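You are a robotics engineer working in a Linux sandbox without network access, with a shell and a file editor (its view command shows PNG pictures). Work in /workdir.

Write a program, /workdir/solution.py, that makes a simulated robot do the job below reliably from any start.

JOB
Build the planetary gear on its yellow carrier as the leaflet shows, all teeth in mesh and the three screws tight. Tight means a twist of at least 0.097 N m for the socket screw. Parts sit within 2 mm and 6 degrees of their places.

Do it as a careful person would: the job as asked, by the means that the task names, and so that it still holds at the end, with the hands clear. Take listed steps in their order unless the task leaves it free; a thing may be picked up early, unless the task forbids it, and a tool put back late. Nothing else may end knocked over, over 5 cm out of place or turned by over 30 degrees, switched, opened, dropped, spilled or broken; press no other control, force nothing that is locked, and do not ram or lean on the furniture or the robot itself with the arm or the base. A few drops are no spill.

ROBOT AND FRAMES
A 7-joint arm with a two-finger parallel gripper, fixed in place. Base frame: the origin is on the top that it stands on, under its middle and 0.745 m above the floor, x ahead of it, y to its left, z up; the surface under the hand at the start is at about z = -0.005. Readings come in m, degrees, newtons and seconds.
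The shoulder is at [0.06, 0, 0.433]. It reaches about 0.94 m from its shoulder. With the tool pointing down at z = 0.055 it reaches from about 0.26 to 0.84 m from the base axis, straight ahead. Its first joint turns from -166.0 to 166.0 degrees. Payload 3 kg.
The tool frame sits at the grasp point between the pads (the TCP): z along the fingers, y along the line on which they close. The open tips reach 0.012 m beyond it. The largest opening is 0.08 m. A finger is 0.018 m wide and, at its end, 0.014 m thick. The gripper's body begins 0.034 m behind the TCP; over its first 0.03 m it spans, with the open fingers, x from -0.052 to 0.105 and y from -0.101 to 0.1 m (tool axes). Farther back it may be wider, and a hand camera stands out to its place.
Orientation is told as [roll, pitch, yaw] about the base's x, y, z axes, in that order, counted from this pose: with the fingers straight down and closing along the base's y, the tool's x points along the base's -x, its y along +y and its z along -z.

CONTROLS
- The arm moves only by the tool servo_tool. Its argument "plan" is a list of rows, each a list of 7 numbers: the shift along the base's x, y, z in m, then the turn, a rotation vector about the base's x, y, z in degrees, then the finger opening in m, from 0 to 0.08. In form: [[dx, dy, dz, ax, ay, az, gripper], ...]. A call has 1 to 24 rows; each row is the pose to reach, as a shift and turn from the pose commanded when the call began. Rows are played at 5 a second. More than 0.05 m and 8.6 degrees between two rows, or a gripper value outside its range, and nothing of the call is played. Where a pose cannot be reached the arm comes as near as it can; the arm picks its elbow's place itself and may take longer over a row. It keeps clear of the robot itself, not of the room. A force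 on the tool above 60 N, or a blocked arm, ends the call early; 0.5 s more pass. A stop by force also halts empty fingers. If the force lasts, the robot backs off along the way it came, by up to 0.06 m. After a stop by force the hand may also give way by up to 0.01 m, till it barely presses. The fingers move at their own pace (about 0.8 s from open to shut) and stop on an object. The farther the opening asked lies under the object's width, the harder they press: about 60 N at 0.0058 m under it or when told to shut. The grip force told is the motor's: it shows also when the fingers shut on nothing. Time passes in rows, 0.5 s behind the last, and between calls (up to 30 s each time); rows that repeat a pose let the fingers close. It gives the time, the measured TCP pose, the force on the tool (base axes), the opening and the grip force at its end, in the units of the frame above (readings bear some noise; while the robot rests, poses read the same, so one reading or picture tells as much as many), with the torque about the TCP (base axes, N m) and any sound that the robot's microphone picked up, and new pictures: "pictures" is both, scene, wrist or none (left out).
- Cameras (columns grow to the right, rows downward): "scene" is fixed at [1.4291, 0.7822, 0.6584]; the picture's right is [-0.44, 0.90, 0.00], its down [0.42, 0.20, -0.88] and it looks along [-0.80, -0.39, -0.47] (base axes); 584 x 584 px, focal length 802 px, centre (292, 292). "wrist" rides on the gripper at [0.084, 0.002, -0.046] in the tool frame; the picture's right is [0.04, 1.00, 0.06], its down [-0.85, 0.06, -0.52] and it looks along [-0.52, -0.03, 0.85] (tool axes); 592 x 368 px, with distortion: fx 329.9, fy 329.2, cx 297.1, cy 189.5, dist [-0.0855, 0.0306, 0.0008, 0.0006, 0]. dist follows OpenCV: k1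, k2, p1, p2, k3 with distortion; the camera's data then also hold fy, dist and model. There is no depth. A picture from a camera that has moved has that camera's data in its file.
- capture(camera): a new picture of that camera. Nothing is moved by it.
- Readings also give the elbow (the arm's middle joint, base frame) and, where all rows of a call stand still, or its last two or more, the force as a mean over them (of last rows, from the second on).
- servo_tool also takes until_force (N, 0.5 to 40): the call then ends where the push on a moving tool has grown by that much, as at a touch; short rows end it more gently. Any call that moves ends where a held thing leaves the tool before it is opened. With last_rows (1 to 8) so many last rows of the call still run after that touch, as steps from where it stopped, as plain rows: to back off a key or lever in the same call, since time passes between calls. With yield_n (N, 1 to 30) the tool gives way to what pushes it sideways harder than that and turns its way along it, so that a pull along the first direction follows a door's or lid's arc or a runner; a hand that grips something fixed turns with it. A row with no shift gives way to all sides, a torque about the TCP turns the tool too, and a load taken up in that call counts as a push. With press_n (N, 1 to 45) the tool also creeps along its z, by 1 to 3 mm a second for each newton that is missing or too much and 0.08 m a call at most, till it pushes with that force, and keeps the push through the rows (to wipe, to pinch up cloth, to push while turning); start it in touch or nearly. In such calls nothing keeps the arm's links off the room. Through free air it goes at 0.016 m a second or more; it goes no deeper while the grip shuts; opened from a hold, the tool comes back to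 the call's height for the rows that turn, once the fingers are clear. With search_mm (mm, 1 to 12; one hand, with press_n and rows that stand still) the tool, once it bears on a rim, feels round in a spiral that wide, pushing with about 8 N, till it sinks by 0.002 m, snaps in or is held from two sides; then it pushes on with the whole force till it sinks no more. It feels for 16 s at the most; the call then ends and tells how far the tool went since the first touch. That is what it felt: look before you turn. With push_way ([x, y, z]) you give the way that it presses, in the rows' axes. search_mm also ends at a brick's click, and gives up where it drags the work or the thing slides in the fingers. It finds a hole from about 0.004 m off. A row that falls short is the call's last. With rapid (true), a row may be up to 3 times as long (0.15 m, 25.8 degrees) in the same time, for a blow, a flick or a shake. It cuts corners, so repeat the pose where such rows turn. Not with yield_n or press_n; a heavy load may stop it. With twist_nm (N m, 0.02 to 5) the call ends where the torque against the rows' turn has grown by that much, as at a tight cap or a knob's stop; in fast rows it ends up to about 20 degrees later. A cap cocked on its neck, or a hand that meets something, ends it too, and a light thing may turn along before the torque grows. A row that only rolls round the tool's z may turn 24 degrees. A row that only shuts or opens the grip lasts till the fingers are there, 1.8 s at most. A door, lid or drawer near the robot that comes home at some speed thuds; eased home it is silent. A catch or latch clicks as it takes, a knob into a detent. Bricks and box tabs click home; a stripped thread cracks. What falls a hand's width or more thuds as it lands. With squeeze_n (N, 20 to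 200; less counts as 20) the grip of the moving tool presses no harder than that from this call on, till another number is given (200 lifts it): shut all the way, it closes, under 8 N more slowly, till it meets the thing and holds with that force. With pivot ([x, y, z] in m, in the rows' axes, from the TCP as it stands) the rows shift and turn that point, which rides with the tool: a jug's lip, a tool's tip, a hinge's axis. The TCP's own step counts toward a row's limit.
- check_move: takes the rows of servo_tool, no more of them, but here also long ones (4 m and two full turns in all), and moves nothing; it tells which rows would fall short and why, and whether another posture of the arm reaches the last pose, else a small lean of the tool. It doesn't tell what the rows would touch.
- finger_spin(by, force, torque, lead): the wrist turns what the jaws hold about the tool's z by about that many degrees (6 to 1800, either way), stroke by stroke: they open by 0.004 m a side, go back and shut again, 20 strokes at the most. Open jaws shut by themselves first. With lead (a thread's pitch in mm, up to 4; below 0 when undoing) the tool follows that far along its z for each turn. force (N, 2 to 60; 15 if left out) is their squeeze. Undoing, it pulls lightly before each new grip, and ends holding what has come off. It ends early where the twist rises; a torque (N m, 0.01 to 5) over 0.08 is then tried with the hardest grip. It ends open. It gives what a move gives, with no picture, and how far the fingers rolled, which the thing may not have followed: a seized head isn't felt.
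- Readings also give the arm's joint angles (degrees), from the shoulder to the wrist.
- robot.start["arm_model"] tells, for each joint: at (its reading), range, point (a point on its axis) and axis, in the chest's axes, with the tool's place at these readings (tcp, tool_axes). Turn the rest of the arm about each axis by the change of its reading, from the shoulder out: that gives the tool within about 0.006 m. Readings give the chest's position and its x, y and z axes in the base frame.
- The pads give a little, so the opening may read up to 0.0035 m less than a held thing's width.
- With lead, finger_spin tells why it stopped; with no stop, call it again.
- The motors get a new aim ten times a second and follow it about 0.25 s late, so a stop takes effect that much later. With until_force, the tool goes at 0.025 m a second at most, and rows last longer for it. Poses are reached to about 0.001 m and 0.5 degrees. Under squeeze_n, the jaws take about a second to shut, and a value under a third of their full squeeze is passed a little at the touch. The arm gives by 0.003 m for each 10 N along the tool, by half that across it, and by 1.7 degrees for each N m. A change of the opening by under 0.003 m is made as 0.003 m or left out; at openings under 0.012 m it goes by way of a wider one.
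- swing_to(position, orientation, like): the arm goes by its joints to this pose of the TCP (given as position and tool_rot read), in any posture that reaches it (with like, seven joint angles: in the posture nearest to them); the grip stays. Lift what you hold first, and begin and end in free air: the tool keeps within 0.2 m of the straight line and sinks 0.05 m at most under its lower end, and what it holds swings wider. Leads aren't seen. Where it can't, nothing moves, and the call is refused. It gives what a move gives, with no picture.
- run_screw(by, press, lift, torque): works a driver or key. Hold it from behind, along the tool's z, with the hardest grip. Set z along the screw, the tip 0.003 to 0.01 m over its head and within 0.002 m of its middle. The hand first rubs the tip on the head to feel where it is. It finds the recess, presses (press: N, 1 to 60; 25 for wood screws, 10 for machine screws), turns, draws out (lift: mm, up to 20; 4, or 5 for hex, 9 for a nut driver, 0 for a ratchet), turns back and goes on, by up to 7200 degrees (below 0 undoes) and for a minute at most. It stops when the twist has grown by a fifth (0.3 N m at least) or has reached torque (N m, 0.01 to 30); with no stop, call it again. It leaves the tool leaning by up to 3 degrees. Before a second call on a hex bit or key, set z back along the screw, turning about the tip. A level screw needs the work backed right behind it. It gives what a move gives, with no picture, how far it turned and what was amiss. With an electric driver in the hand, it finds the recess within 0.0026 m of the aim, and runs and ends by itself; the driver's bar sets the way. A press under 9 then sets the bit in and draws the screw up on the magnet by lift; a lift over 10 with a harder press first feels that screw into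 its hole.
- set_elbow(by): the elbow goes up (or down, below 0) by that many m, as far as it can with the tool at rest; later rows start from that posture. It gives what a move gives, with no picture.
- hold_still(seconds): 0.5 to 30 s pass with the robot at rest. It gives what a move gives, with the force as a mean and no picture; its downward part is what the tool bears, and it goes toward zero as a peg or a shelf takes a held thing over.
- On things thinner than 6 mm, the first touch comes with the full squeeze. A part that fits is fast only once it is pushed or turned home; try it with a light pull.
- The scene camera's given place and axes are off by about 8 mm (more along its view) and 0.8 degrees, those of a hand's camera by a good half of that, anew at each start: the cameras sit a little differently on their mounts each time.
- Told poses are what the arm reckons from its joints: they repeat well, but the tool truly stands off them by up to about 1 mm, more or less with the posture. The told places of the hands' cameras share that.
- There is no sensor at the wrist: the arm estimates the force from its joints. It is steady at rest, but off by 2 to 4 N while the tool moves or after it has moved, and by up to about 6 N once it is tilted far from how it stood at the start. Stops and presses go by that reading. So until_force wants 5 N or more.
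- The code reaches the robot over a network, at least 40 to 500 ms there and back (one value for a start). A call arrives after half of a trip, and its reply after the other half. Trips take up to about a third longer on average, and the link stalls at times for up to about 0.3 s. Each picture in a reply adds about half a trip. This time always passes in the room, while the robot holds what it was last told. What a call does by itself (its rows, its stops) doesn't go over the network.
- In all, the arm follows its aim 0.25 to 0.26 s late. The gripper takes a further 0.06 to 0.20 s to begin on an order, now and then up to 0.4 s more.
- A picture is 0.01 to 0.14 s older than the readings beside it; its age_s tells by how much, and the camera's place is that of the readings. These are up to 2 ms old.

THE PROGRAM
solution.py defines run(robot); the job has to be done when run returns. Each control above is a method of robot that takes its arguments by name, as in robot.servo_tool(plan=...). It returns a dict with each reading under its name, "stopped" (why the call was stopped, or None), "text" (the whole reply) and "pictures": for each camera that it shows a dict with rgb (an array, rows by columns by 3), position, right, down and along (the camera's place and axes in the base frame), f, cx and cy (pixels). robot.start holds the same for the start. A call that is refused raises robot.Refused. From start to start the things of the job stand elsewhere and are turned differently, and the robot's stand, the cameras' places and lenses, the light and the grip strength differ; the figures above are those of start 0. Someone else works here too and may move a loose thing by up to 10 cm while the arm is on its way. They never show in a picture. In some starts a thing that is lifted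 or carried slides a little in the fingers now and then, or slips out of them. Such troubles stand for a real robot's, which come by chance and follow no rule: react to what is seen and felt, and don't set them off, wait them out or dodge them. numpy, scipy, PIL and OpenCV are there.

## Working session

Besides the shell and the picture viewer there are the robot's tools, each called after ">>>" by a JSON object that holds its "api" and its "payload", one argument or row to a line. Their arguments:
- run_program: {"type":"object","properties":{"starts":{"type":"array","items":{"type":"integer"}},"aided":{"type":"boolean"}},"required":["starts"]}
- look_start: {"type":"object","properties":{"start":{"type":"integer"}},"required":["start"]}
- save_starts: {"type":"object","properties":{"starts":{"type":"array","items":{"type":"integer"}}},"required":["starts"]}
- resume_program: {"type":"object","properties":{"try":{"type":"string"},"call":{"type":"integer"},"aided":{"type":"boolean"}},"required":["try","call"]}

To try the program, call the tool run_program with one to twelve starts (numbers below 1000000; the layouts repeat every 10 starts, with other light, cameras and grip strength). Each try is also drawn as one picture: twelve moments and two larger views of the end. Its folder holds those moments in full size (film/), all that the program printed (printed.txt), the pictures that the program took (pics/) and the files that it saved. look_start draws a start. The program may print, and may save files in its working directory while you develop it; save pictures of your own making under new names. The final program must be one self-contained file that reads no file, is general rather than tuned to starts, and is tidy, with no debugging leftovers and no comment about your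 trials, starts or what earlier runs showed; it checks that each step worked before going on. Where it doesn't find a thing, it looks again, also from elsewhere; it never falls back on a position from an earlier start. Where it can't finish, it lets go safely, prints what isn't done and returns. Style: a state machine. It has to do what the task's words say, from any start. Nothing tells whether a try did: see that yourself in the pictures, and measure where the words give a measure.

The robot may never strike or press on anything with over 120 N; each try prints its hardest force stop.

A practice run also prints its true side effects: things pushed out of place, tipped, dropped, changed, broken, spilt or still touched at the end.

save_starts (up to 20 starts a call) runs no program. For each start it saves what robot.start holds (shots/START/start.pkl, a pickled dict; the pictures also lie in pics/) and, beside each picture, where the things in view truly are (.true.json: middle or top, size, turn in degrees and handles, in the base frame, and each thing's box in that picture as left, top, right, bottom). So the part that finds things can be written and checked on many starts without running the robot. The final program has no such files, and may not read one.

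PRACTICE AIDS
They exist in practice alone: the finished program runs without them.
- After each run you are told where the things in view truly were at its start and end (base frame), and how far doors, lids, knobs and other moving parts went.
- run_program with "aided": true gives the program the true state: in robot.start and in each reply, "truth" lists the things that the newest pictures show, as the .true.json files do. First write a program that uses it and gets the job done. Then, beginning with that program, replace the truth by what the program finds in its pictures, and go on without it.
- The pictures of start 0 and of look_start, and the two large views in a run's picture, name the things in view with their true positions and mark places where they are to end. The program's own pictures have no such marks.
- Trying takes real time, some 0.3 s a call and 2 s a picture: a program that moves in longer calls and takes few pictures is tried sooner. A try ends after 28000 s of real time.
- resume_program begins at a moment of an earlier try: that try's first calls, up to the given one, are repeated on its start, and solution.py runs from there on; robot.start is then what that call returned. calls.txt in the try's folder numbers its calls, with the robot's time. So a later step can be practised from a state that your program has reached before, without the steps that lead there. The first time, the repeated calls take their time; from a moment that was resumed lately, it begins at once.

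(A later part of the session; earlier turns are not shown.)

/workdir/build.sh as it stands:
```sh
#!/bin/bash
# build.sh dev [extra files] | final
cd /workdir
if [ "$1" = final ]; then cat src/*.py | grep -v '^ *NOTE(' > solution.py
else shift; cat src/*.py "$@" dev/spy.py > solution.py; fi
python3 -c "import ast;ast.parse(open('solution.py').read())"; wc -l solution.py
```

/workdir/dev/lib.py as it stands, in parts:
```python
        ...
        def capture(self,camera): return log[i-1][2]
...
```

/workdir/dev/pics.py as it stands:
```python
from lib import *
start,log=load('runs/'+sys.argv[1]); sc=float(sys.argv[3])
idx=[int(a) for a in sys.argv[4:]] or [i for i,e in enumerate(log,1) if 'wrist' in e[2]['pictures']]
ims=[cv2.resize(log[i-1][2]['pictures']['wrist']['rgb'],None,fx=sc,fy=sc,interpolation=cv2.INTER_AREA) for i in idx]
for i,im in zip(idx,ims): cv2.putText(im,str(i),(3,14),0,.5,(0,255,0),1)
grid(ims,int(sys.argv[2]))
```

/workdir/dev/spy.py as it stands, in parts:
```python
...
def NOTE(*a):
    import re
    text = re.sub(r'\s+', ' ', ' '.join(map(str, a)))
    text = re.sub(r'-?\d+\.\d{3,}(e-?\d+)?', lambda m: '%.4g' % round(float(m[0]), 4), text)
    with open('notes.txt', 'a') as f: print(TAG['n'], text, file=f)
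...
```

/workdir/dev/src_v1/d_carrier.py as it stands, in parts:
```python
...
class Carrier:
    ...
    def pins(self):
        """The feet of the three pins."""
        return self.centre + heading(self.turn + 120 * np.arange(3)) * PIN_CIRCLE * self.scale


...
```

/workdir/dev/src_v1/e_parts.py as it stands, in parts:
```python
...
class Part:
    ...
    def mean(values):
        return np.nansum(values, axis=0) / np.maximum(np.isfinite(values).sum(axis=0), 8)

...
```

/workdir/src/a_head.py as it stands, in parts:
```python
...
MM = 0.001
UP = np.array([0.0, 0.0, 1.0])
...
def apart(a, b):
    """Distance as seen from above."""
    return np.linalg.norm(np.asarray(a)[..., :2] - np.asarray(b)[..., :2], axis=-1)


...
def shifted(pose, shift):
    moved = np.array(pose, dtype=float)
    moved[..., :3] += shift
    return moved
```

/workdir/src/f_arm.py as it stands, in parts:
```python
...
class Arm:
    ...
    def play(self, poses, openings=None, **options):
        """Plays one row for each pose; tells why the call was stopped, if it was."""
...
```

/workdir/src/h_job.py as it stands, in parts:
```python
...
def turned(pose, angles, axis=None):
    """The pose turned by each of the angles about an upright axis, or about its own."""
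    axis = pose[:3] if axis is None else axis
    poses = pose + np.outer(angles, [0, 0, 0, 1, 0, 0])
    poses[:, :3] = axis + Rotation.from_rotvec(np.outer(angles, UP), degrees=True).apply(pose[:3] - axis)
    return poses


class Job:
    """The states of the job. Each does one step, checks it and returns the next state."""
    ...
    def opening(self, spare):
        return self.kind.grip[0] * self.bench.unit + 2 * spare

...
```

```bash
cd /workdir && cat src/b_view.py src/c_space.py
```

```text
# ---------------------------------------------------------------------------- pictures

class View:
    """A picture with its camera. Colours are logarithmic, so that light only adds to them."""

    def __init__(self, picture):
        self.told_place = np.array(picture["position"], dtype=float)
        axes = np.array([picture["right"], picture["down"], picture["along"]]).T
        self.told_axes = Rotation.from_matrix(axes).as_matrix()
        self.place, self.axes = self.told_place, self.told_axes
        self.focal = np.array([picture["f"], picture.get("fy", picture["f"])])
        self.middle = np.array([picture["cx"], picture["cy"]]) - 0.5
        self.dist = np.array(picture.get("dist", np.zeros(5)), dtype=float)
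        smooth = cv2.GaussianBlur(np.asarray(picture["rgb"], dtype=np.float32), (0, 0), 0.6)
        self.image = np.log(smooth + 12)
        self.cast = np.zeros(3, dtype=np.float32)

    def remount(self, mount):
        """Corrects the told camera by a shift and a turn in its own axes."""
        self.place = self.told_place + self.told_axes @ mount[:3]
        self.axes = self.told_axes @ Rotation.from_rotvec(mount[3:]).as_matrix()

    def blank(self, corners):
        """Takes out the pixels that a convex body hides."""
        pixels = self.pixels(corners, limit=9.0)
        pixels = pixels[pixels[:, 0] > -9000]
        if len(pixels) > 2:
            mask = np.zeros(self.image.shape[:2], np.uint8)
            cv2.fillConvexPoly(mask, cv2.convexHull(pixels.astype(np.int32)), 1)
            self.image[mask > 0] = np.nan

    def _distort(self, x, y):
        k1, k2, p1, p2, k3 = self.dist
        r2 = x * x + y * y
        gain = 1 + r2 * (k1 + r2 * (k2 + r2 * k3))
        return np.stack([x * gain + 2 * p1 * x * y + p2 * (r2 + 2 * x * x),
                         y * gain + p1 * (r2 + 2 * y * y) + 2 * p2 * x * y], axis=-1)

    def pixels(self, points, limit=2.5):
        local = (points - self.place) @ self.axes
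        depth = np.maximum(local[..., 2], 1e-4)
        x, y = local[..., 0] / depth, local[..., 1] / depth
        pixels = self._distort(x, y) * self.focal + self.middle
        pixels[x * x + y * y > limit] = -1e4
        return pixels

    def rays(self, pixels):
        wanted = (np.asarray(pixels) - self.middle) / self.focal
        plain = wanted.copy()
        for _ in range(10):
            plain += wanted - self._distort(plain[..., 0], plain[..., 1])
        return np.concatenate([plain, np.ones_like(plain[..., :1])], axis=-1) @ self.axes.T

    def to_height(self, points, height):
        """Slides points along their lines of sight to another height."""
        sight = points - self.place
        return self.place + sight * (height - self.place[2]) / sight[..., 2:]

    def colours(self, points):
        """The colour seen at each point; NaN where it is out of view."""
        pixels = self.pixels(points).astype(np.float32).reshape(-1, 2)
        rows = np.resize(pixels, (len(pixels) // 512 + 1, 512, 2))
        seen = cv2.remap(self.image, rows, None, cv2.INTER_LINEAR, borderValue=(np.nan,) * 3)
        return (seen.reshape(-1, 3)[:len(pixels)] - self.cast).reshape(points.shape)

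    def grain(self, point):
        """The size of a pixel at that point."""
        return np.linalg.norm(point - self.place) / self.focal[0]


class Plan:
    """A picture redrawn from above, on the level plane through a point."""

    def __init__(self, view, centre, reach, step):
        ticks = np.arange(-reach, reach + step / 2, step)
        x, y = np.meshgrid(ticks, ticks)
        self.points = np.stack([x, y, np.zeros_like(x)], axis=-1) + centre
        self.colours = view.colours(self.points)
        self.step = step

    def around(self, layer, radius, count):
        """For every cell, the layer's values at so many places on a circle round it."""
        layer = np.ascontiguousarray(layer, dtype=np.float32)
        flags = cv2.INTER_LINEAR | cv2.WARP_INVERSE_MAP
        return np.array([cv2.warpAffine(layer, np.array([[1, 0, x], [0, 1, y]]), layer.shape,
                                        flags=flags, borderValue=np.nan)
                         for x, y, _ in spokes(count) * radius / self.step])

    def peaks(self, score, least, spacing, most):
        """The best local maxima of a score, as (value, point)."""
        score = np.nan_to_num(score, nan=-9.0)
        tops = ndimage.maximum_filter(score, 2 * int(spacing / self.step) + 1)
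        chosen = (score == tops) & (score > least)
        order = np.argsort(-score[chosen])[:most]
        return list(zip(score[chosen][order], self.points[chosen][order]))


def yellowness(colours):
    return np.minimum(colours[..., 0], colours[..., 1]) - colours[..., 2]


def mixed(change, mix):
    """A change of colour along a mix of red, green and blue; with no mix, its size."""
    return np.linalg.norm(change, axis=-1) if mix is None else change @ mix


def share(contrast, enough):
    """How far a contrast is there all round (first axis), from 0 to 1."""
    return np.clip(np.nan_to_num(contrast) / enough, -0.5, 1).mean(axis=0)


def trace_circle(view, centre, radius, slack, mix, count):
    """Edge points near a level circle. A mix of colours rises outward there."""
    step = min(view.grain(centre) / 3, slack / 4)
    offsets = np.arange(-slack, slack + step / 2, step)
    ways = spokes(count)
    profile = np.exp(view.colours(centre + ways[:, None] * (radius + offsets)[:, None]))
    slope = ndimage.gaussian_filter1d(profile, 1.5, axis=1, order=1, mode="nearest")
    slope = mixed(slope, mix)
    seen = np.isfinite(slope).all(axis=1)
    slope = np.nan_to_num(slope)
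    best = slope.argmax(axis=1)
    inner = np.clip(best, 1, len(offsets) - 2)
    before, top, after = (slope[np.arange(count), inner + k] for k in (-1, 0, 1))
    fine = 0.5 * (after - before) / np.maximum(2 * top - before - after, 1e-6)
    good = seen & (best == inner) & (top * view.grain(centre) / step > 1.5)
    return (centre + ways * (radius + offsets[inner] + fine * step)[:, None])[good]


def fit_circle(points, centre, radius):
    """Middle, radius and scatter of the level circle through most of the points."""
    guess = np.array([centre[0], centre[1], radius])
    weight = np.ones(len(points))
    for _ in range(8):
        distance = apart(points, guess)
        slopes = np.column_stack([(points[:, :2] - guess[:2]) / distance[:, None], np.ones(len(points))])
        miss = distance - guess[2]
        change = np.linalg.lstsq(slopes * weight[:, None], miss * weight, rcond=1e-3)[0]
        guess += change
        miss = np.abs(miss - slopes @ change)
        weight = 1 / np.hypot(1, miss / (1.5 * np.median(miss) + 0.03 * MM))
    return np.array([guess[0], guess[1], centre[2]]), guess[2], np.median(miss)


# ---------------------------------------------------------------------------- room to move

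@dataclass
class Post:
    """An upright cylinder or tube that reaches down to the bench."""
    top: np.ndarray
    radius: float
    bore: float = -1.0

    def distance(self, points):
        out = np.hypot(points[..., 0] - self.top[0], points[..., 1] - self.top[1])
        side = np.maximum(out - self.radius, self.bore - out)
        over = points[..., 2] - self.top[2]
        return np.hypot(np.maximum(side, 0), np.maximum(over, 0)) + np.minimum(np.maximum(side, over), 0)


@dataclass
class Box:
    centre: np.ndarray
    half: tuple
    axes: np.ndarray = field(default_factory=lambda: np.eye(3))

    def distance(self, points):
        out = np.abs((points - self.centre) @ self.axes) - self.half
        return np.linalg.norm(np.maximum(out, 0), axis=-1) + np.minimum(out.max(axis=-1), 0)

    def lattice(self):
        ticks = np.array(np.meshgrid(*[np.linspace(-1, 1, 11)] * 3)).reshape(3, -1).T
        return self.centre + ticks * self.half @ self.axes.T


ROBOT_BODY = [
    Box(np.array([-0.01, 0.045, 0.088]), (0.16, 0.175, 0.015)),
    Post(np.array([0.0, 0.0, 0.08]), 0.125),
    Post(np.array([*SHOULDER, 0.125]), 0.074),
    Post(np.array([*SHOULDER, 0.5]), 0.062),
    Box(np.array([*SHOULDER, 0.42]), (0.085, 0.085, 0.09)),
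]


def prism(low, high, spacing):
    """Points on the skin of a body between two rectangles (x from, x to, y from, y to, z)."""
    low, high = np.array(low), np.array(high)
    sizes = (low[1] - low[0], low[3] - low[2], high[4] - low[4])
    u, v, w = np.meshgrid(*(np.linspace(0, 1, int(abs(size) / spacing) + 2) for size in sizes))
    skin = (u % 1 == 0) | (v % 1 == 0) | (w == 0)
    u, v, cut = u[skin], v[skin], low + w[skin][:, None] * (high - low)
    return np.column_stack([cut[:, 0] + u * (cut[:, 1] - cut[:, 0]),
                            cut[:, 2] + v * (cut[:, 3] - cut[:, 2]), cut[:, 4]]) * MM


def finger_points(opening, side, spare=0.0, spacing=4.5):
    pad = opening / 2 / MM
    return prism((-9 - spare, 9 + spare, pad - spare, pad + 14 + spare, 12 + spare),
                 (-9.3 - spare, 9.3 + spare, pad - spare, pad + 28 + spare, -34), spacing) * (1, side, 1)


class Body:
    """The arm's kinematics and the hand's shape."""

    def __init__(self, start):
        model = start["arm_model"]
        chest, axes = np.array(start["chest position"]), np.array(start["chest axes"])
        self.rest = np.radians(model["at"])
        self.limits = np.radians(model["range"])
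        self.joint_points = np.array(model["point"]) @ axes + chest
        self.joint_axes = np.array(model["axis"]) @ axes
        self.tcp = np.array(start["position"])
        self.tool = tool_axes(np.concatenate([self.tcp, start["tool_rot"][::-1]]))
        camera = View(start["pictures"]["wrist"])
        self.lens = (camera.place - self.tcp) @ self.tool
        self.lens_axes = self.tool.T @ camera.axes
        housing = prism((-16, 16, -16, 16, 4), (-16, 16, -16, 16, -30), 8) @ self.lens_axes.T + self.lens
        self.hand = np.concatenate([
            prism((-21, 21, -102, 102, -34), (-32, 32, -103, 103, -110), 9),
            prism((-52, -20, -18, 18, -46), (-52, -20, -18, 18, -90), 9),
            prism((-48, 48, -90, 60, -110), (-52, 52, -60, 60, -250), 25),
            np.linspace((0.03, 0, -0.095), housing.mean(axis=0), 8), housing])

    def forward(self, joints):
        """Joint points, joint axes, TCP and tool axes for rows of joint angles."""
        turn, shift = np.tile(np.eye(3), (len(joints), 1, 1)), np.zeros((len(joints), 3))
        points, axes = [], []
        for point, axis, angle in zip(self.joint_points, self.joint_axes, (joints - self.rest).T):
            points.append(turn @ point + shift)
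            axes.append(turn @ axis)
            turn = turn @ Rotation.from_rotvec(angle[:, None] * axis).as_matrix()
            shift = points[-1] - turn @ point
        return np.stack(points, axis=1), np.stack(axes, axis=1), turn @ self.tcp + shift, turn @ self.tool

    def solve(self, poses):
        """Joint angles (degrees) with the elbow up for rows of poses, and which of them are reached."""
        azimuth = bearing(poses[:, :2] - SHOULDER)
        joints = np.tile([0.0, 25, 0, 120, 0, 35, 0], (len(poses), 1))
        joints[:, 0], joints[:, 6] = azimuth, azimuth - poses[:, 3]
        joints, wanted = np.radians(joints), tool_axes(poses)
        low, high = self.limits[:, 0] + 0.03, self.limits[:, 1] - 0.03
        low[3] = np.radians(33)
        ease = np.array([1, 1, 0.5, 1, 1, 1, 1])
        for _ in range(25):
            points, axes, tcp, tool = self.forward(joints)
            twist = Rotation.from_matrix(wanted @ tool.transpose(0, 2, 1)).as_rotvec()
            miss = np.hstack([poses[:, :3] - tcp, 0.3 * twist])
            slopes = np.concatenate([np.cross(axes, tcp[:, None] - points), 0.3 * axes], axis=2) * ease[:, None]
            pull = np.linalg.solve(slopes.transpose(0, 2, 1) @ slopes + 2e-4 * np.eye(6), miss[..., None])
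            change = (slopes @ pull)[..., 0] * ease
            change /= np.maximum(1, np.abs(change).max(axis=1, keepdims=True) / 0.35)
            joints = np.clip(joints + change, low, high)
        return np.degrees(joints), np.linalg.norm(miss, axis=1) < 0.5 * MM

    def strain(self, poses, obstacles):
        """How awkward each pose is for the arm; infinite if it is out of reach or a link would touch."""
        joints, reached = self.solve(poses)
        points = self.forward(np.radians(joints))[0]
        forearm = np.linspace(points[:, 3], points[:, 5], 6, axis=1)
        for obstacle in obstacles:
            reached &= obstacle.distance(forearm).min(axis=1) > 0.055
        limits = np.degrees(self.limits)
        margin = np.minimum(joints - limits[:, 0], limits[:, 1] - joints)
        cost = (np.maximum(0, 1 - margin / 20) ** 2).sum(axis=1) + (joints[:, 2] / 60) ** 2
        cost += np.maximum(0, (55 - joints[:, 3]) / 20) ** 2 + (joints[:, 4] / 120) ** 2
        return np.where(reached, cost, np.inf)

    def clearance(self, poses, opening, obstacles, load=None, enough=0.03):
        """The least gap between the obstacles and the hand (with a load in tool axes) at each pose."""
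        groups = [(finger_points(opening, 1), 0), (finger_points(opening, -1), 0), (self.hand, 2 * MM)]
        if load is not None:
            groups.append((load, 0))
        axes = tool_axes(poses).transpose(0, 2, 1)
        gaps = np.full(len(poses), enough)
        for skin, spare in groups:
            for patch in np.array_split(skin, len(skin) // 150 + 1):
                middle = patch.mean(axis=0)
                size = np.linalg.norm(patch - middle, axis=1).max() + spare
                middles = middle @ axes + poses[:, :3]
                for obstacle in obstacles:
                    near = np.flatnonzero((obstacle.distance(middles) - size < gaps) & (gaps > -2 * MM))
                    if len(near):
                        points = patch @ axes[near] + poses[near, None, :3]
                        gaps[near] = np.minimum(gaps[near], obstacle.distance(points).min(axis=1) - spare)
        return gaps

    def with_lens_at(self, place, poses):
        """The poses shifted so that the hand's camera is at that place."""
        return shifted(poses, place - poses[..., :3] - tool_axes(poses) @ self.lens)

    def aimed_at(self, point, distance, poses):
        """The poses shifted so that the point lies in the middle of the picture."""
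        return self.with_lens_at(point - tool_axes(poses) @ self.lens_axes[:, 2] * distance, poses)


def poses_at(point, yaws, pitches):
    """All these attitudes at one point, with the yaw in the range of the wrist."""
    middle = bearing(point[:2] - SHOULDER) + 45
    return np.array([[*point, middle + wrap(yaw - middle), pitch, 0.0] for pitch in pitches for yaw in yaws])


def line(start, goal):
    return np.linspace(start, goal, int(np.linalg.norm(goal[:3] - start[:3]) / 0.015) + 2)


def arc(start, goal, height):
    """Poses from one to another: up to a height, round the robot's column, and down."""
    ends = np.array([start, goal])
    count = int(max(apart(start, goal) / 0.015, np.abs(goal[3:] - start[3:]).max() / 8)) + 2
    level = np.linspace(start, goal, count)
    radii = np.linspace(*apart(ends, SHOULDER), count)
    level[:, :2] = SHOULDER + heading(np.linspace(*bearing(ends[:, :2] - SHOULDER), count))[:, :2] * radii[:, None]
    level[:, 2] = np.maximum(level[:, 2], height)
    return np.vstack([line(start, level[0]), level[1:], line(level[-1], goal)])
```

```bash
cd /workdir && cat src/d_carrier.py src/e_parts.py src/e_tleaf.py
```

```text
# ---------------------------------------------------------------------------- the carrier

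@dataclass
class Carrier:
    centre: np.ndarray  # the middle of its face
    turn: float = 0.0  # the bearing of the first pin
    scale: float = 1.0

    @property
    def bench(self):
        return self.centre[2] - CARRIER_HEIGHT * self.scale

    def holes(self):
        return self.centre + heading(self.turn + 15 + 30 * np.arange(12)) * BOLT_CIRCLE * self.scale

    def pins(self):
        """The feet of the three pins."""
        return self.centre + heading(self.turn + 120 * np.arange(3)) * PIN_CIRCLE * self.scale


def spot_carrier(view):
    """Places where a yellow rim runs round a grey face, as (score, point)."""
    plan = Plan(view, np.array([0.25, 0.0, BENCH_GUESS + CARRIER_HEIGHT]), 0.75, 3 * MM)
    yellow = yellowness(plan.colours)
    face = np.maximum(plan.around(yellow, 53 * MM, 24), plan.around(yellow, 45 * MM, 24))
    scores = [share(plan.around(yellow, BOLT_CIRCLE * scale, 24) - face, 0.35) for scale in (0.93, 1.0, 1.07)]
    return plan.peaks(cv2.GaussianBlur(np.max(scores, axis=0), (0, 0), 1), 0.5, 0.08, 3)


def find_bolt_circle(view, guess, reach):
    """The carrier as one picture shows it, with the numbers and places of its bolt holes."""
    plan = Plan(view, guess.centre, CARRIER_RADIUS + reach, 0.8 * MM)
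    red = plan.colours[..., 0]
    depth = np.min(plan.around(red, 4.6 * MM * guess.scale, 8), axis=0) - cv2.GaussianBlur(red, (0, 0), 1.5)
    yellow = np.median(plan.around(yellowness(plan.colours), 4.6 * MM * guess.scale, 8), axis=0)
    spots = np.array([point for _, point in plan.peaks(depth * (yellow > 0.3), 0.15, 5 * MM, 50)])
    best, support = None, 3
    for first in spots:
        for second in spots[np.abs(apart(spots, first) / (36.2 * MM * guess.scale) - 1) < 0.16]:
            chord = second - first
            centre = first + chord / 2 + np.cross(UP, chord) / (2 * np.tan(np.radians(15)))
            turn = guess.turn + wrap(bearing(first - centre) - 15 - guess.turn, 30)
            carrier = Carrier(centre, turn, apart(first, centre) / BOLT_CIRCLE)
            miss = apart(carrier.holes()[:, None], spots).min(axis=1)
            count = np.clip(1 - (miss / (6 * MM)) ** 2, 0, 1).sum()
            if count > support:
                best, support = carrier, count
    if best is None:
        return None
    numbers, places = [], []
    for number, hole in enumerate(best.holes()):
        spot = spots[apart(spots, hole).argmin()]
        rim = trace_circle(view, spot, BOLT_HOLE * best.scale, 2 * MM, (1, 0.5, 0), 24)
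        if apart(spot, hole) < 5 * MM and len(rim) >= 20:
            place, radius, scatter = fit_circle(rim, spot, BOLT_HOLE)
            if abs(radius - BOLT_HOLE * best.scale) < 0.7 * MM and scatter < 0.25 * MM:
                numbers.append(number)
                places.append(place)
    return (best, np.array(numbers), np.array(places)) if len(numbers) >= 4 else None


def locate_carrier(view, carrier, reach):
    """The carrier's place as the arm reckons it in the posture of this view."""
    found = find_bolt_circle(view, carrier, reach)
    if found is None:
        return None
    rough, numbers, places = found

    def misses(values):
        holes = Carrier(values[:3], values[3], carrier.scale).holes()[numbers]
        off = (view.to_height(places, values[2]) - holes)[:, :2]
        return np.append(off, 0.3 * (values[2] - carrier.centre[2])) / MM

    fit = least_squares(misses, [*rough.centre, rough.turn], loss="soft_l1", f_scale=0.15, x_scale="jac")
    if np.median(np.abs(fit.fun)) > 0.3 or abs(fit.x[2] - carrier.centre[2]) > 3 * MM:
        return None
    return Carrier(fit.x[:3], fit.x[3], carrier.scale)


def calibrate(views, guess):
    """Solves for the camera's mount and for the carrier from views of the bolt holes."""
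    sightings = []
    for view in views:
        found = find_bolt_circle(view, guess, 0.04)
        if found:
            guess = found[0]
            sightings.append((view, found[1], view.pixels(found[2])))
    if len(sightings) < 5:
        raise Trouble("the carrier's bolt holes are not seen")

    def misses(values):
        holes = Carrier(values[:3], *values[3:5]).holes()
        off = [values[5:8] / 0.01, values[8:] / 0.02]
        for view, numbers, pixels in sightings:
            view.remount(values[5:])
            off.append((view.pixels(holes[numbers]) - pixels).ravel())
        return np.concatenate(off)

    start = np.concatenate([guess.centre, [guess.turn, guess.scale], np.zeros(6)])
    fit = least_squares(misses, start, loss="soft_l1", f_scale=0.7, x_scale="jac")
    if np.percentile(np.abs(fit.fun), 95) > 1.8:
        raise Trouble("the views of the carrier do not agree")
    for view in views:
        view.remount(fit.x[5:])
    choices = [Carrier(fit.x[:3], fit.x[3] + 30 * k, fit.x[4]) for k in range(4)]
    return fit.x[5:], max(choices, key=lambda carrier: pins_seen(views, carrier))


def pins_seen(views, carrier):
    """How clearly dark tapped holes show where this carrier has the tops of its pins."""
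    tops = carrier.pins() + UP * PIN_HEIGHT * carrier.scale
    rims = tops + spokes(8)[:, None] * 4.5 * MM * carrier.scale
    return np.mean([share((view.colours(rims) - view.colours(tops))[..., 1], 0.6) for view in views])


def colour_cast(views, carrier):
    """The camera's tint, read off the carrier's grey face."""
    face = carrier.centre + spokes(36) * 55 * MM * carrier.scale
    colours = np.concatenate([view.colours(face) + view.cast for view in views])
    unclipped = colours[colours.max(axis=1) <= np.nanpercentile(colours.max(axis=1), 30)]
    return np.median(unclipped - unclipped.mean(axis=1, keepdims=True), axis=0)


# ---------------------------------------------------------------------------- the loose parts

RED, BLUE, DARK, COOL = (1, 0, 0), (0, 0, 1), (-1, 0, 0), (-1, 0, 1)
LIGHTER, DARKER = (0.5, 0.5, 0.5), (-0.5, -0.5, -0.5)
GREY = (-0.3, 0.22)
ALL, FAR, NEAR = 0, 1, -1


@dataclass(frozen=True)
class Kind:
    """A kind of part. Lengths are nominal, in mm; depths count down from its top.

    A cue (mix, a, b, enough) says that a mix of colours is stronger on circle a than on circle b
    or, with no mix, that they differ. A circle is a radius, or a radius and a depth.
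    An edge (radius, depth, mix, side) is a circle where the mix rises outward.
    """
    name: str
    count: int
    radius: float
    height: float
    foot: float  # how high above the bench it is laid out
    seat: float  # how high above the carrier's face its foot belongs
    entry: float  # the height at which its foot first meets the work
    grip: tuple  # the width between the pads, and how deep the tips go
    warmth: tuple  # the range of red over blue on the first circle of its cues
    cues: tuple
    edges: tuple
    teeth: tuple = (0, 0, 0)  # their number, and the circle on which they show

    @property
    def central(self):
        return self.count == 1


BUTTON = Kind(
    "thrust button", 1, radius=10, height=8, foot=0, seat=-4, entry=0, grip=(20, 5), warmth=GREY,
    cues=((BLUE, 8, 13, 0.5), (BLUE, 3, 19, 0.45)),
    edges=((9.9, 0.7, DARKER, ALL),))
WASHER = Kind(
    "thrust washer", 3, radius=15, height=4, foot=18, seat=0, entry=36, grip=(30, 4.5), warmth=(0.3, 3),
    cues=((RED, 9, 5.5, 0.3), (RED, 13, 5.5, 0.3), (None, 13, 17, 0.3)),
    edges=((14.7, 0, None, ALL), (6.9, 0, RED, ALL)))
BEARING = Kind(
    "needle bearing", 3, radius=9, height=20, foot=9, seat=4, entry=36, grip=(18, 12), warmth=(0.35, 3),
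    cues=((RED, 7.6, 4, 0.7), (None, 7.8, 11, 0.2)),
    edges=((6.6, 0.2, RED, ALL),))
PLANET = Kind(
    "planet gear", 3, radius=21, height=20, foot=9, seat=4, entry=36, grip=(41.5, 11), warmth=GREY,
    cues=((BLUE, 12.5, 7.5, 0.8), (BLUE, 14.5, 23, 0.5)),
    edges=((10.5, 0, LIGHTER, ALL),), teeth=(15, 17.5, 0.5))
SUN = Kind(
    "sun gear", 1, radius=17.5, height=62.5, foot=0, seat=4, entry=24, grip=(16, 20), warmth=GREY,
    cues=((BLUE, 4, 10, 0.4), (COOL, (11, 42.5), (24, 42.5), 0.18), (BLUE, (11, 42.5), (19, 42.5), 0.2)),
    edges=((6.05, 0, None, ALL),), teeth=(12, 13.8, 43))
RING = Kind(
    "ring gear", 1, radius=62.7, height=24, foot=0, seat=0, entry=24, grip=(12, 19), warmth=GREY,
    cues=((COOL, 59, 70, 0.2), (COOL, 59, 45, 0.2), (BLUE, 59, 50, 0.3)),
    edges=((62.1, 0, (0.6, 0, -1), ALL),), teeth=(42, 53.8, 0.5))
COLLAR = Kind(
    "spacer collar", 3, radius=12, height=8, foot=18, seat=24, entry=36, grip=(24, 7), warmth=GREY,
    cues=((DARK, 9, 18, 0.4), (COOL, 9, 18, 0.25), (COOL, 9, 1.5, 0.2)),
    edges=((12, 0.7, (1, 0, -0.5), FAR), (12, 7.3, (1, 0, -0.5), NEAR)))
KEEPER = Kind(
    "keeper plate", 1, radius=46, height=22, foot=0, seat=32, entry=66.5, grip=(32, 11), warmth=(-3, -0.4),
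    cues=((BLUE, 12, 6, 0.5), (COOL, 12, (52, 13), 0.4)),
    edges=((8.6, 0, BLUE, ALL),), teeth=(3, 34, 13.4))
SCREW = Kind(
    "socket screw", 3, radius=5, height=26, foot=3.5, seat=27, entry=40.6, grip=(10, 5.3), warmth=(-0.3, 0.45),
    cues=((DARK, 3, 8, 0.7), (DARK, 3, 16, 0.8), (COOL, 3, 14, 0.15)),
    edges=((5, 0.4, LIGHTER, FAR),))
ORDER = (BUTTON, WASHER, BEARING, PLANET, SUN, RING, COLLAR, KEEPER, SCREW)


@dataclass(eq=False)
class Part:
    kind: Kind
    top: np.ndarray
    unit: float  # the true length of a nominal mm
    turn: float = 0.0  # the bearing of a tooth or arm

    def shape(self):
        kind, top, unit = self.kind, self.top, self.unit
        if kind is SUN:
            return [Post(top, 8 * unit), Post(top - UP * 42.5 * unit, kind.radius * unit)]
        if kind is KEEPER:
            return [Post(top, 16 * unit), Post(top - UP * 13.4 * unit, kind.radius * unit)]
        return [Post(top, kind.radius * unit, 50 * unit if kind is RING else -1.0)]


def likeness(view, kind, unit, tops):
    """How much each place looks like the top of such a part, from 0 to 1."""
    alive = np.arange(len(tops))

    def ring(circle):
        radius, depth = np.append(circle, 0)[:2]
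        return view.colours(tops[alive] + (spokes(12)[:, None] * radius - UP * depth) * unit)

    def mean(values):
        return np.nansum(values, axis=0) / np.maximum(np.isfinite(values).sum(axis=0), 8)

    warmth = -mean(ring(kind.cues[0][1]) @ COOL)
    score = np.clip(1 + np.minimum(warmth - kind.warmth[0], kind.warmth[1] - warmth) / 0.25, 0, 1)
    for mix, first, second, enough in kind.cues:
        alive = np.flatnonzero(score > 0.1)
        score[alive] *= mean(np.clip(mixed(ring(first) - ring(second), mix) / enough, -0.5, 1))
    return score * (score > 0.1)


def search(views, kind, unit, centre, reach):
    """Likely tops of such parts on the level of a point, as (score, point), the best first."""
    total, weight = 0.0, 0.0
    for view in views:
        plan = Plan(view, centre, reach, 1.25 * MM)
        window = (int(2 * kind.radius * unit / plan.step) + 7,) * 2
        seen = cv2.blur(np.isfinite(plan.colours[..., 0]).astype(np.float32), window)
        spread = cv2.morphologyEx(np.nan_to_num(plan.colours), cv2.MORPH_GRADIENT, np.ones(window))
        busy = (seen > 0.6) & (spread.max(axis=2) > 0.4)
        score = np.zeros(seen.shape, np.float32)
        score[busy] = likeness(view, kind, unit, plan.points[busy])
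        sight = view.place - plan.points
        worth = (seen > 0.6) * seen ** 4 * (0.4 * sight[..., 2] / (sight ** 2).sum(axis=-1)) ** 2
        total, weight = total + worth * cv2.dilate(score, np.ones((3, 3))), weight + worth
    return plan.peaks(cv2.GaussianBlur(total / (weight + 0.1), (0, 0), 0.7), 0.2, kind.radius * unit, 12)


def sharpest_top(views, part, reach, height_doubt):
    """The place near the part's at which its round edges have the most contrast."""
    ticks = np.arange(-reach, reach + 0.1 * MM, 0.5 * MM)
    shifts = np.stack(np.meshgrid(ticks, ticks, np.linspace(-2, 2, 11) * height_doubt), axis=-1).reshape(-1, 3)
    score = -0.01 * np.abs(shifts[:, 2] / height_doubt)
    for view in views:
        for radius, depth, mix, side in part.kind.edges:
            ways = spokes(32)[side * spokes(32) @ (part.top - view.place) >= 0, None]
            rim = part.top + shifts + (ways * radius - UP * depth) * part.unit
            change = mixed(view.colours(rim + ways * 0.7 * MM) - view.colours(rim - ways * 0.7 * MM), mix)
            score = score + np.tanh(np.nan_to_num(change) / 0.5).mean(axis=0)
    return part.top + shifts[score.argmax()]


def measure(views, part, reach, height_doubt):
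    """The part where its round edges lie in close views, or None if they are not there."""
    kind, unit, top = part.kind, part.unit, sharpest_top(views, part, reach, height_doubt)
    for slack in (1.5 * MM, 1.1 * MM):
        traces = []
        for view in views:
            for radius, depth, mix, side in kind.edges:
                centre = top - UP * depth * unit
                points = trace_circle(view, centre, radius * unit, slack, mix, 72)
                away = np.cos(np.radians(bearing(points - centre) - bearing(points - view.place)))
                traces.append((view, points[side * away >= 0], radius, depth))
        radii = sorted({radius for radius, *_ in kind.edges})

        def misses(values):
            return [(apart(view.to_height(points, values[2] - depth * unit), values)
                     - radius * unit - values[3 + radii.index(radius)]) / MM for view, points, radius, depth in traces]

        def all_misses(values):
            return np.concatenate([*misses(values), values[3:] / MM, [0.3 * (values[2] - part.top[2]) / height_doubt]])

        fit = least_squares(all_misses, np.append(top, np.zeros(len(radii))), loss="cauchy", f_scale=0.2, x_scale=MM)
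        top = fit.x[:3]
    hits = np.reshape([(np.abs(miss) < 0.35).sum() for miss in misses(fit.x)], (len(views), -1)).sum(axis=1)
    support = hits.min() / sum(72 if side == ALL else 36 for *_, side in kind.edges)
    NOTE("measure", kind.name, top, "moved", (top - part.top) / MM, "bias", fit.x[3:] / MM, "support", round(support, 2))
    if support < 0.4 or np.abs(fit.x[3:]).max() > 0.8 * MM:
        return None
    turn, clarity = (arm_bearing if kind is KEEPER else tooth_bearing)(views, kind, unit, top)
    NOTE("   turn", turn, clarity)
    return replace(part, top=top, turn=turn) if clarity > 0.3 else None


def arm_bearing(views, kind, unit, top):
    """The bearing of one of the keeper's screw holes, and how clearly the three show, from 0 to 1."""
    _, radius, depth = kind.teeth
    angles = np.arange(0, 120, 0.2)
    holes = top - UP * depth * unit + heading(angles + [[0], [120], [240]]) * radius * unit
    inner, outer = (holes + spokes(16)[:, None, None] * size * unit for size in (2.9, 4.5))
    contrast = np.concatenate([(view.colours(outer) - view.colours(inner))[..., 2] for view in views])
    score = ndimage.gaussian_filter1d(np.nan_to_num(contrast).mean(axis=(0, 1)), 3, mode="wrap")
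    return angles[score.argmax()], min(score.max() / 0.5, 1)


def tooth_bearing(views, kind, unit, top):
    """The bearing of one tooth, and how clearly the teeth show, from 0 to 1."""
    count, radius, depth = kind.teeth
    if not count:
        return 0.0, 1.0
    angles = np.arange(0, 360, 0.5)
    circles = top - UP * depth * unit + heading(angles) * (radius + np.linspace(-1, 1, 5))[:, None, None] * unit
    wave, power = 0, 1e-9
    for view in views:
        shade = view.colours(circles).mean(axis=0) @ (COOL if kind is KEEPER else BLUE)
        seen = np.isfinite(shade)
        shade = np.nan_to_num(shade)
        trend, cover = ndimage.uniform_filter1d([shade, seen], len(angles) // count, mode="wrap")
        ripple = (shade - trend) * (cover > 0.999)
        wave, power = wave + ripple @ np.exp(1j * count * np.radians(angles)), power + np.abs(ripple).sum()
    return np.angle(wave, deg=True) / count, abs(wave) / power


# ---------------------------------------------------------------------------- what stands in the way

def find_leaflet(views, carrier):
    """The leaflet's stand: a light sheet that leans back from an edge on the bench.

    A guess is the middle of that edge (x, y), its bearing and the sheet's size.
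    """
    # Places on the outline, the way into the sheet there, and whether an edge belongs there.
    outline = np.array([(u, 0, 0, 1, 1) for u in np.linspace(-0.47, 0.47, 11)]
                       + [(side / 2, v, -side, 0, 1) for side in (-1, 1) for v in (0.08, 0.2, 0.35, 0.5)]
                       + [(side * u, 0, 0, 1, -1) for side in (-1, 1) for u in (0.53, 0.56, 0.6)])

    def axes_of(guesses):
        back, slope = heading(guesses[:, 2] + 90), np.radians(LEAFLET_SLOPE)
        return np.stack([heading(guesses[:, 2]), back * np.cos(slope) + UP * np.sin(slope)], axis=1)

    def fitness(guesses, margin):
        feet = np.insert(guesses[:, :2], 2, carrier.bench, axis=1)[:, None]
        rim = outline[:, :2] * LEAFLET_SIZE[:2] * guesses[:, 3, None, None]
        inside, outside = (feet + (rim + outline[:, 2:4] * way) @ axes_of(guesses) for way in (margin, -margin))
        total, count = 0, 0.2
        for view in views:
            sheet, beside = view.colours(inside), view.colours(outside)
            light = np.clip((sheet - beside)[..., 2] / 0.45, 0, 1) * (np.ptp(sheet, axis=-1) < 0.3)
            total, count = total + np.nan_to_num(light), count + np.isfinite(light)
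        return total / count @ outline[:, 4] / (outline[:, 4] > 0).sum()

    ticks = np.arange(-0.5, 0.5, 0.02)
    guesses = np.array([(*(carrier.centre[:2] + (x, y)), np.degrees(np.arctan2(y, x)) + turn, size)
                        for x in ticks for y in ticks if 0.1 < np.hypot(x, y) < 0.5
                        for turn in range(-150, -29, 5) for size in (0.95, 1.1)])
    steps = np.array(np.meshgrid(*[(0, -1, 1)] * 4)).reshape(4, -1).T * (0.5, 0.5, 200, 2.5)
    for margin in np.array([14, 11, 9, 7, 6, 5, 4, 4]) * MM:
        score = fitness(guesses, margin)
        best = guesses[np.argsort(-score)[:8]]
        slid = [(*(best[0, :2] + heading(best[0, 2])[:2] * shift), best[0, 2], size)
                for shift in np.arange(-0.08, 0.08, 0.004) for size in np.arange(0.8, 1.3, 0.02)]
        guesses = np.vstack([*(best[:, None] + steps * margin), slid])
    if score.max() < 0.4:
        return None
    across, upward = axes_of(best)[0]
    axes = np.column_stack([across, upward, np.cross(upward, across)])
    half = LEAFLET_SIZE * best[0, 3] / 2
    return Box(np.append(best[0, :2], carrier.bench) + axes @ (half * (0, 1, 1)), half + 4 * MM, axes)


def find_key(views, carrier, screws):
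    """The shape of the key, which stands with its red handle at one end of the row of screws."""
    unit = carrier.scale * MM
    middle = np.append(np.mean(screws, axis=0)[:2], carrier.bench)
    row = bearing(np.linalg.svd(screws[:, :2] - middle[:2])[2][0])
    axes = np.column_stack([heading(row), heading(row + 90), UP])

    def redness(handle):
        bar = handle + np.linspace(-0.7, 0.7, 9)[:, None] * axes[:, 1] * KEY_HANDLE[1] * unit
        return np.nanmedian([view.colours(bar) @ (1, -1, 0) for view in views] + [np.zeros(9)])

    handle = max((middle + axes @ (side * KEY_OFFSET, 0, KEY_HEIGHT) * unit for side in (1, -1)), key=redness)
    return [Post(handle, 10 * unit), Box(handle, np.array(KEY_HANDLE) * unit + 3 * MM, axes)]
```

```bash
cd /workdir && cat dev/exp1.py; cat dev/exp.py; cat dev/spy.py; cat dev/mkres.py; tail -20 runs/017_start26/printed.txt; tail -5 runs/017_start26/calls.txt; ls runs/017_start26
```

```text
_cp = Job.choose_part
def cp(self):
    global ORDER
    ORDER = (SCREW,)
    if not self.bench.fitted: return _cp(self)
    bench, arm = self.bench, self.arm
    face = bench.carrier.pins()[0] + UP * SCREW.entry * bench.unit
    stands = poses_at(face + UP * (TIP + 1.6 * MM), bench.carrier.turn + np.array([0, 180]), [0])
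    stand = min(stands, key=lambda pose: bench.strain(turned(pose, [-STROKE / 2, 0, STROKE / 2])).max())
    arm.opening = self.opening(2.3 * MM)
    bench.look_at_carrier(stand)
    stand[:2] = bench.carrier.pins()[0][:2]
    bench.travel(shifted(stand, UP * 0.02)); arm.feel(stand)
    self.proud = 6.2 * MM; self.run_down()
    arm.go([stand]); bench.snap()
Job.choose_part = cp


def exp(self):
    arm, bench = self.arm, self.bench
    def turned(pose, angles): return pose + np.outer(angles, [0, 0, 0, 1, 0, 0])
    def tr():
        r = self.robot.capture(camera='scene')
        return [t['yaw'] for t in r['truth'] if t['name'][:8] in ('planet c', 'socket s', 'hex key') and t['centre'][0] > .42]
    def tq(n, s=0.5): return [self.robot.hold_still(seconds=s)['wrist_torque'][2] for _ in range(n)]
    bench.key = None
    pick = np.array([0.037, 0.293, 0.112, 21, 0, 0])
    arm.opening = 0.04
    bench.travel(shifted(pick, UP * 0.08)); bench.snap()
    arm.follow([pick], 0.025, until_force=7)
    arm.jaws(0, squeeze_n=200); bench.snap()
    NOTE('key', arm.width, arm.measured)
    arm.go([shifted(pick, UP * 0.11)], 0.06); bench.snap()
    head = bench.carrier.pins()[0]
    stand = np.array([*head[:2], 0.19, 40, 0, 0])
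    arm.go(arc(arm.pose, stand, 0.222), 0.12); bench.snap()
    s = arm.follow([shifted(stand, -UP * 0.025)], 0.02, until_force=6)
    NOTE('touch', bool(s), arm.measured, tr()); bench.snap()
    arm.play([arm.pose] * 2, press_n=6, search_mm=3); arm.pose = arm.measured
    NOTE('search', arm.reading['stopped'], arm.measured, tr()); bench.snap()
    stand = arm.pose
    for a in (10, 20, 30, 40, 50, 60, 50, 40, 35, 30, 25, 20, 15, 10, 5, 0, -5, -10, -15, -20, -25, -30, -35):
        arm.play(turned(stand, [a, a]))
        NOTE('turn', a, arm.reading['wrist_torque'][2], tq(1), round(arm.measured[3] - arm.pose[3], 1), tr())
Job.exp = exp


_run = run
def run(robot):
    import pickle, time, traceback
    log = []
    class Spy:
        start = robot.start
        Refused = robot.Refused
        def __getattr__(self, name):
            def call(**kw):
                r = getattr(robot, name)(**kw)
                st = [f.name for f in traceback.extract_stack()[:-1]]
                log.append((name, kw, r, st[len(st) - 1 - st[::-1].index('run'):], _state() if name == 'capture' else {}))
                TAG['n'] = len(log); r['real'] = __import__('os').times().elapsed
                extra = {k: v for k, v in r.items() if k not in KNOWN and not k.startswith('stopped')}
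                if extra or r.get('stopped') and 'as was asked' not in r['stopped']: NOTE('!', st[-3], (r.get('stopped') or '')[:70], extra)
                return r
            return call
    try:
        _run(Spy())
    except BaseException:
        NOTE(traceback.format_exc())
        print('CRASH')
    finally:
        for e in log:
            for p in e[2]['pictures'].values():
                p['rgb'] = cv2.imencode('.png', p['rgb'])[1]
        pickle.dump((globals().get("_ST", robot.start), log), open('log.pkl', 'wb'))
        NOTE('cpu', round(time.process_time()))
TAG = {'n': 0}
KNOWN = ['real', 'text', 'time', 'position', 'tool_rot', 'contact_force', 'wrist_torque', 'opening', 'finger_force', 'joint angles', 'elbow', "joints allow a turn about the tool's z of", 'chest position', 'chest axes', 'truth', 'pictures', 'mean force', 'taken', 'every row is in reach', 'stops so far', 'the tool went since the first touch']
def restore(job, s):
    b = job.bench; K = {k.name: k for k in ORDER}
    mk = lambda p: Part(K[p[0]], np.array(p[1]), *p[2:])
    b.mount, b.cast, b.carrier = s['mount'], s['cast'], Carrier(*s['carrier'])
    b.leaflet, b.key = s['leaflet'] and Box(*s['leaflet']), [Post(*s['key'][0]), Box(*s['key'][1])] if s['key'] and len(s['key']) == 2 else []
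    b.fitted = [(K[k], n) for k, n in s['fitted']]; b.loose = [mk(p) for p in s['loose']]
    job.kind, job.number, job.pick, job.tight = K.get(s['kind']), s['number'], s['pick'], s['tight']
    job.part = s['part'] and next((p for p in b.loose if apart(p.top, s['part'][1]) < 1e-6), mk(s['part']))
_init = Job.__init__
def _keep(self, robot):
    _init(self, robot); TAG['job'] = self
Job.__init__ = _keep
def _state():
    j = TAG['job']; b = j.bench; c = b.carrier
    pp = lambda p: p and (p.kind.name, p.top.copy(), p.unit, p.turn)
    bb = lambda x: x and (x.centre, x.half, x.axes)
    return dict(mount=b.mount, cast=b.cast, carrier=c and (c.centre, c.turn, c.scale), kind=j.kind and j.kind.name, number=j.number,
                part=pp(j.part), pose=j.arm.measured, cmd=j.arm.pose.copy(), width=j.arm.width, fitted=[(k.name, n) for k, n in b.fitted],
                loose=[pp(p) for p in b.loose], leaflet=bb(b.leaflet), key=b.key and [(b.key[0].top, b.key[0].radius), bb(b.key[1])], pick=j.pick, tight=set(j.tight))
def NOTE(*a):
    import re
    text = re.sub(r'\s+', ' ', ' '.join(map(str, a)))
    text = re.sub(r'-?\d+\.\d{3,}(e-?\d+)?', lambda m: '%.4g' % round(float(m[0]), 4), text)
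    with open('notes.txt', 'a') as f: print(TAG['n'], text, file=f)
np.set_printoptions(precision=4, suppress=True, linewidth=170, legacy='1.25')
# mkres.py run call state  -> dev/res.py that restores the job's state at that capture call
from lib import *
start,log=load('runs/'+sys.argv[1]); i=int(sys.argv[2]); assert log[i-1][0]=='capture'
s=log[i-1][4]; last=dict(next(e[2] for e in log[:i][::-1] if 'position' in e[2]))
st=dict(start.get('first',start)); pickle.dump((s,st,last),open('/workdir/dev/res.pkl','wb'))
open('/workdir/dev/res.py','w').write(f'''

import pickle as _p
_S, _ST, _LAST = _p.load(open('/workdir/dev/res.pkl', 'rb'))
_b = Bench.__init__
def _bi(self, robot):
    robot.start = _ST
    _b(self, robot)
Bench.__init__ = _bi
_fc = Job.find_carrier
def _first(self):
    Job.find_carrier = _fc
    restore(self, _S)
    self.arm.reading, self.arm.pose, self.arm.opening = _LAST, _S.get('cmd', _S['pose']), min(_S['width'], 0.08)
    return self.{sys.argv[3]}
Job.find_carrier = _first
''')
Not done: 2 x socket screw not fitted; screw 1 not tight; screw 2 not tight; screw 3 not tight
123 320.0 s servo_tool
124 326.7 s servo_tool
125 333.4 s servo_tool
126 335.3 s servo_tool
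127 335.6 s capture
calls.txt
film
film.png
log.pkl
notes.txt
pics
printed.txt
solution.py
```

View /workdir/start0/pics/000_scene.png

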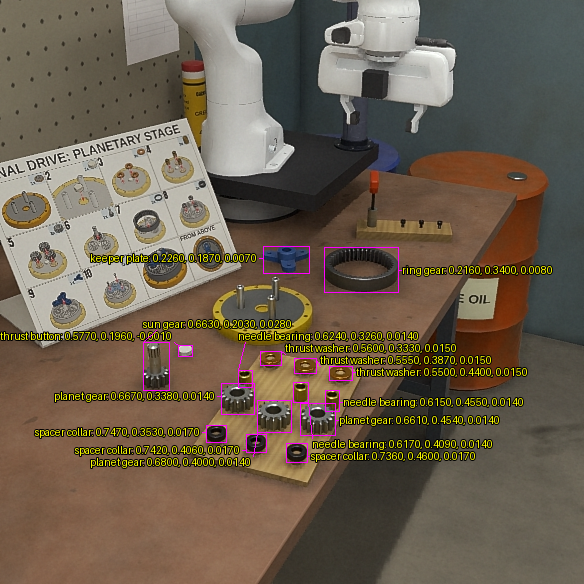

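```bash
cd /workdir && tail -12 runs/017_start26/notes.txt | cut -c1-250; cat dev/lib.py; cat nv.sh; python3 dev/mkres.py 017_start26 127 exp; python3 dev/pics.py 017_start26 1 1 127
```

```text
72 ===== socket screw 0
72 plan 2.862 Hold(pitch=-12, twist=0) [ 0.7999 0.3247 0.0303 0. -12. 0. ]
78 measure socket screw [0.8016 0.3239 0.0221] moved [-0.8149 -0.7738 0.2983] bias [-0.2125] support 1.03
78  turn 0.0 1.0
78 replan 2.217 Hold(pitch=-12, twist=0) [ 0.7991 0.3239 0.0306 0. -12. 0. ]
82 grasped 7.465 [-0.0907 0.0926 0.4687 0. 0.1 0. ] [0.78 1.9 0.38]
84 fitting 0.2051 [ 0.5273 0.1543 0.0709 1.802 -12. 0. ] 0.0
87 carrier 0.115 0 (array([-0.0755, 0.1242, 0.0517]), 0.0233)
91 inserted True [-0.4193 -0.1253 1.026 0.1983 -0.1 0. ] [ 0.4 -0.1 1. ]
96 carrier 0.115 0 (array([ 0.1194, 0.1732, -0.1029]), 0.0008)
99 carrier 0.115 0 (array([ 0.0605, -0.0731, -0.0538]), 0.0012)
127 cpu 59
import glob,pickle,json,sys,os
_ns=globals()
for _f in sorted(glob.glob('/workdir/src/*.py')): exec(compile(open(_f).read(),_f,'exec'),_ns)
from PIL import Image
np.set_printoptions(precision=4,suppress=True,linewidth=170)
import warnings; warnings.simplefilter('ignore')
def load(run):
    start,log=pickle.load(open(run+'/log.pkl','rb'))
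    for e in log:
        for p in e[2]['pictures'].values(): p['rgb']=cv2.imdecode(p['rgb'],1)
    return start,log
def truth(i): return json.load(open(f'/workdir/shots/{i%10}/pics/000_scene.true.json'))['things']
def show(colours): return np.clip(np.exp(np.nan_to_num(colours))-12,0,255).astype(np.uint8)
def grid(ims,cols,out='/workdir/v/m.png'):
    h=max(i.shape[0] for i in ims);w=max(i.shape[1] for i in ims)
    W=np.zeros((h*((len(ims)+cols-1)//cols),w*cols,3),np.uint8)
    for j,i in enumerate(ims): W[j//cols*h:j//cols*h+i.shape[0],j%cols*w:j%cols*w+i.shape[1]]=i
    Image.fromarray(W).save(out)
def survey_of(k,tags=('survey',)):
    mount,car,cast=pickle.load(open('/workdir/dev/cache.pkl','rb'))[k]
    start,log=load(f'/workdir/runs/006_start{k}')
    views=[]
    for e in log:
        if e[0]=='capture' and e[4]['k'] in tags:
            v=View(e[2]['pictures']['wrist']); v.remount(mount); v.cast=cast.astype(np.float32)
            pose=np.array([*last['position'],*last['tool_rot'][::-1]])
            for side in (1,-1): v.blank(finger_points(last['opening'],side,2)@tool_axes(pose).T+pose[:3])
            views.append(v)
        if 'position' in e[2]: last=e[2]
    return views,Carrier(*car),start
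exec(open('/workdir/dev/spy.py').read(),_ns)
def NOTE(*a): print(*a)
def job_at(start,log,i):
    # i: index (1-based) of a capture call
    last=next(e[2] for e in log[:i][::-1] if 'position' in e[2])
    class R:
        Refused=Exception
        def capture(self,camera): return log[i-1][2]
    R.start=start
    j=Job(R()); s=log[i-1][4]; restore(j,s); j.arm.reading=last; j.arm.pose=s['pose']
    return j
def caps(log,name): return [i for i,e in enumerate(log,1) if e[0]=='capture' and name in e[3]]
def view_at(start,log,i): return job_at(start,log,i).bench.snap()
def crop(v,kind,u,top,size=240):
    R=min(kind.radius,70)*u*1.25+0.003
    p=Plan(v,top,R,2*R/size); im=show(p.colours).copy()
    px=lambda q:tuple(((v.to_height(q,top[2])[:2]-top[:2]+R)/p.step*16).round().astype(int).tolist())
    for radius,depth,mix,side in kind.edges:
        c=top-UP*depth*u
        for q in c+spokes(24)*radius*u: cv2.circle(im,px(q),8,(0,255,255),-1,shift=4)
        pts=trace_circle(v,c,radius*u,1.4*MM,mix,72)
        away=np.cos(np.radians(bearing(pts-c)-bearing(pts-v.place)))
        for q in pts[side*away>=0]: cv2.circle(im,px(q),12,(255,0,0),-1,shift=4)
    return im
#!/bin/bash
grep -v "stock\|^[0-9]* plan \|key Box\| turn 0.0\|^[0-9]* carrier 0.115 0 (\|'taken'\|every row is\|! [a-z_]* {'stops so\|sank and bears again, or is held" /workdir/runs/$1/notes.txt | sed 's/thrust //; s/needle //; s/ gear//; s/spacer //; s/socket //; s/Hold(pitch=/(/; s/twist=//' | cut -c1-${2:-150}
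```

View /workdir/v/m.png

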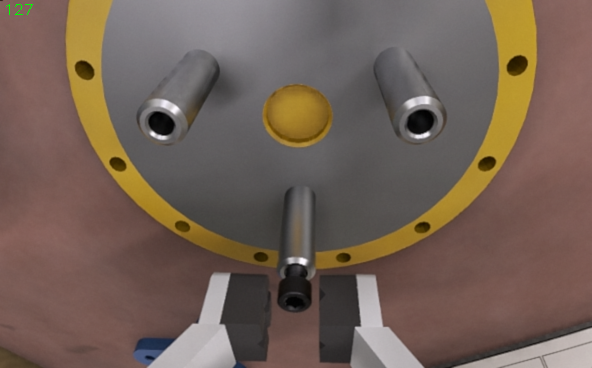

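```bash
cd /workdir && cat > dev/exp.py <<'EOF'


def exp(self):
    arm, bench = self.arm, self.bench
    pin = bench.carrier.pins()[0]
    def tr():
        r = self.robot.capture(camera='scene')
        return [(t['name'][:3], t['yaw'], t['centre'][2]) for t in r['truth'] if t['name'][:8] in ('planet c', 'socket s') and apart(t['centre'], pin) < .05]
    def tq(n, s=0.5): return round(np.mean([self.robot.hold_still(seconds=s)['wrist_torque'][2] for _ in range(n)]), 3)
    stand = arm.pose.copy(); wide = self.opening(2.3 * MM)
    NOTE('start', stand, tr())
    for depth in (1.7, 1.0, 0.4, 0.0, -1.0):
        at = shifted(stand, UP * depth * MM)
        for k in range(3):
            arm.play(turned(at, [7] * 3), [wide] * 3); t0 = tq(1)
            arm.play(turned(at, [7] * 3), [0] * 3, squeeze_n=200); t1 = tq(1); w1 = arm.width
            arm.play(turned(at, [3, -2, -7, -7]), [0] * 4, squeeze_n=200); ta = arm.reading['wrist_torque'][2]; t2 = tq(2)
            w2 = arm.width; off = (arm.measured - arm.pose) * [1000, 1000, 1000, 1, 1, 1]; ff = arm.reading['finger_force']
            arm.play([arm.pose] * 2, [wide] * 2); t3 = tq(1)
            NOTE(depth, 'tq', t0, t1, ta, t2, t3, 'w', w1, w2, ff, off.round(1), tr())
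Job.exp = exp
EOF
./build.sh dev dev/res.py dev/exp.py
```

```text
1600 solution.py
```

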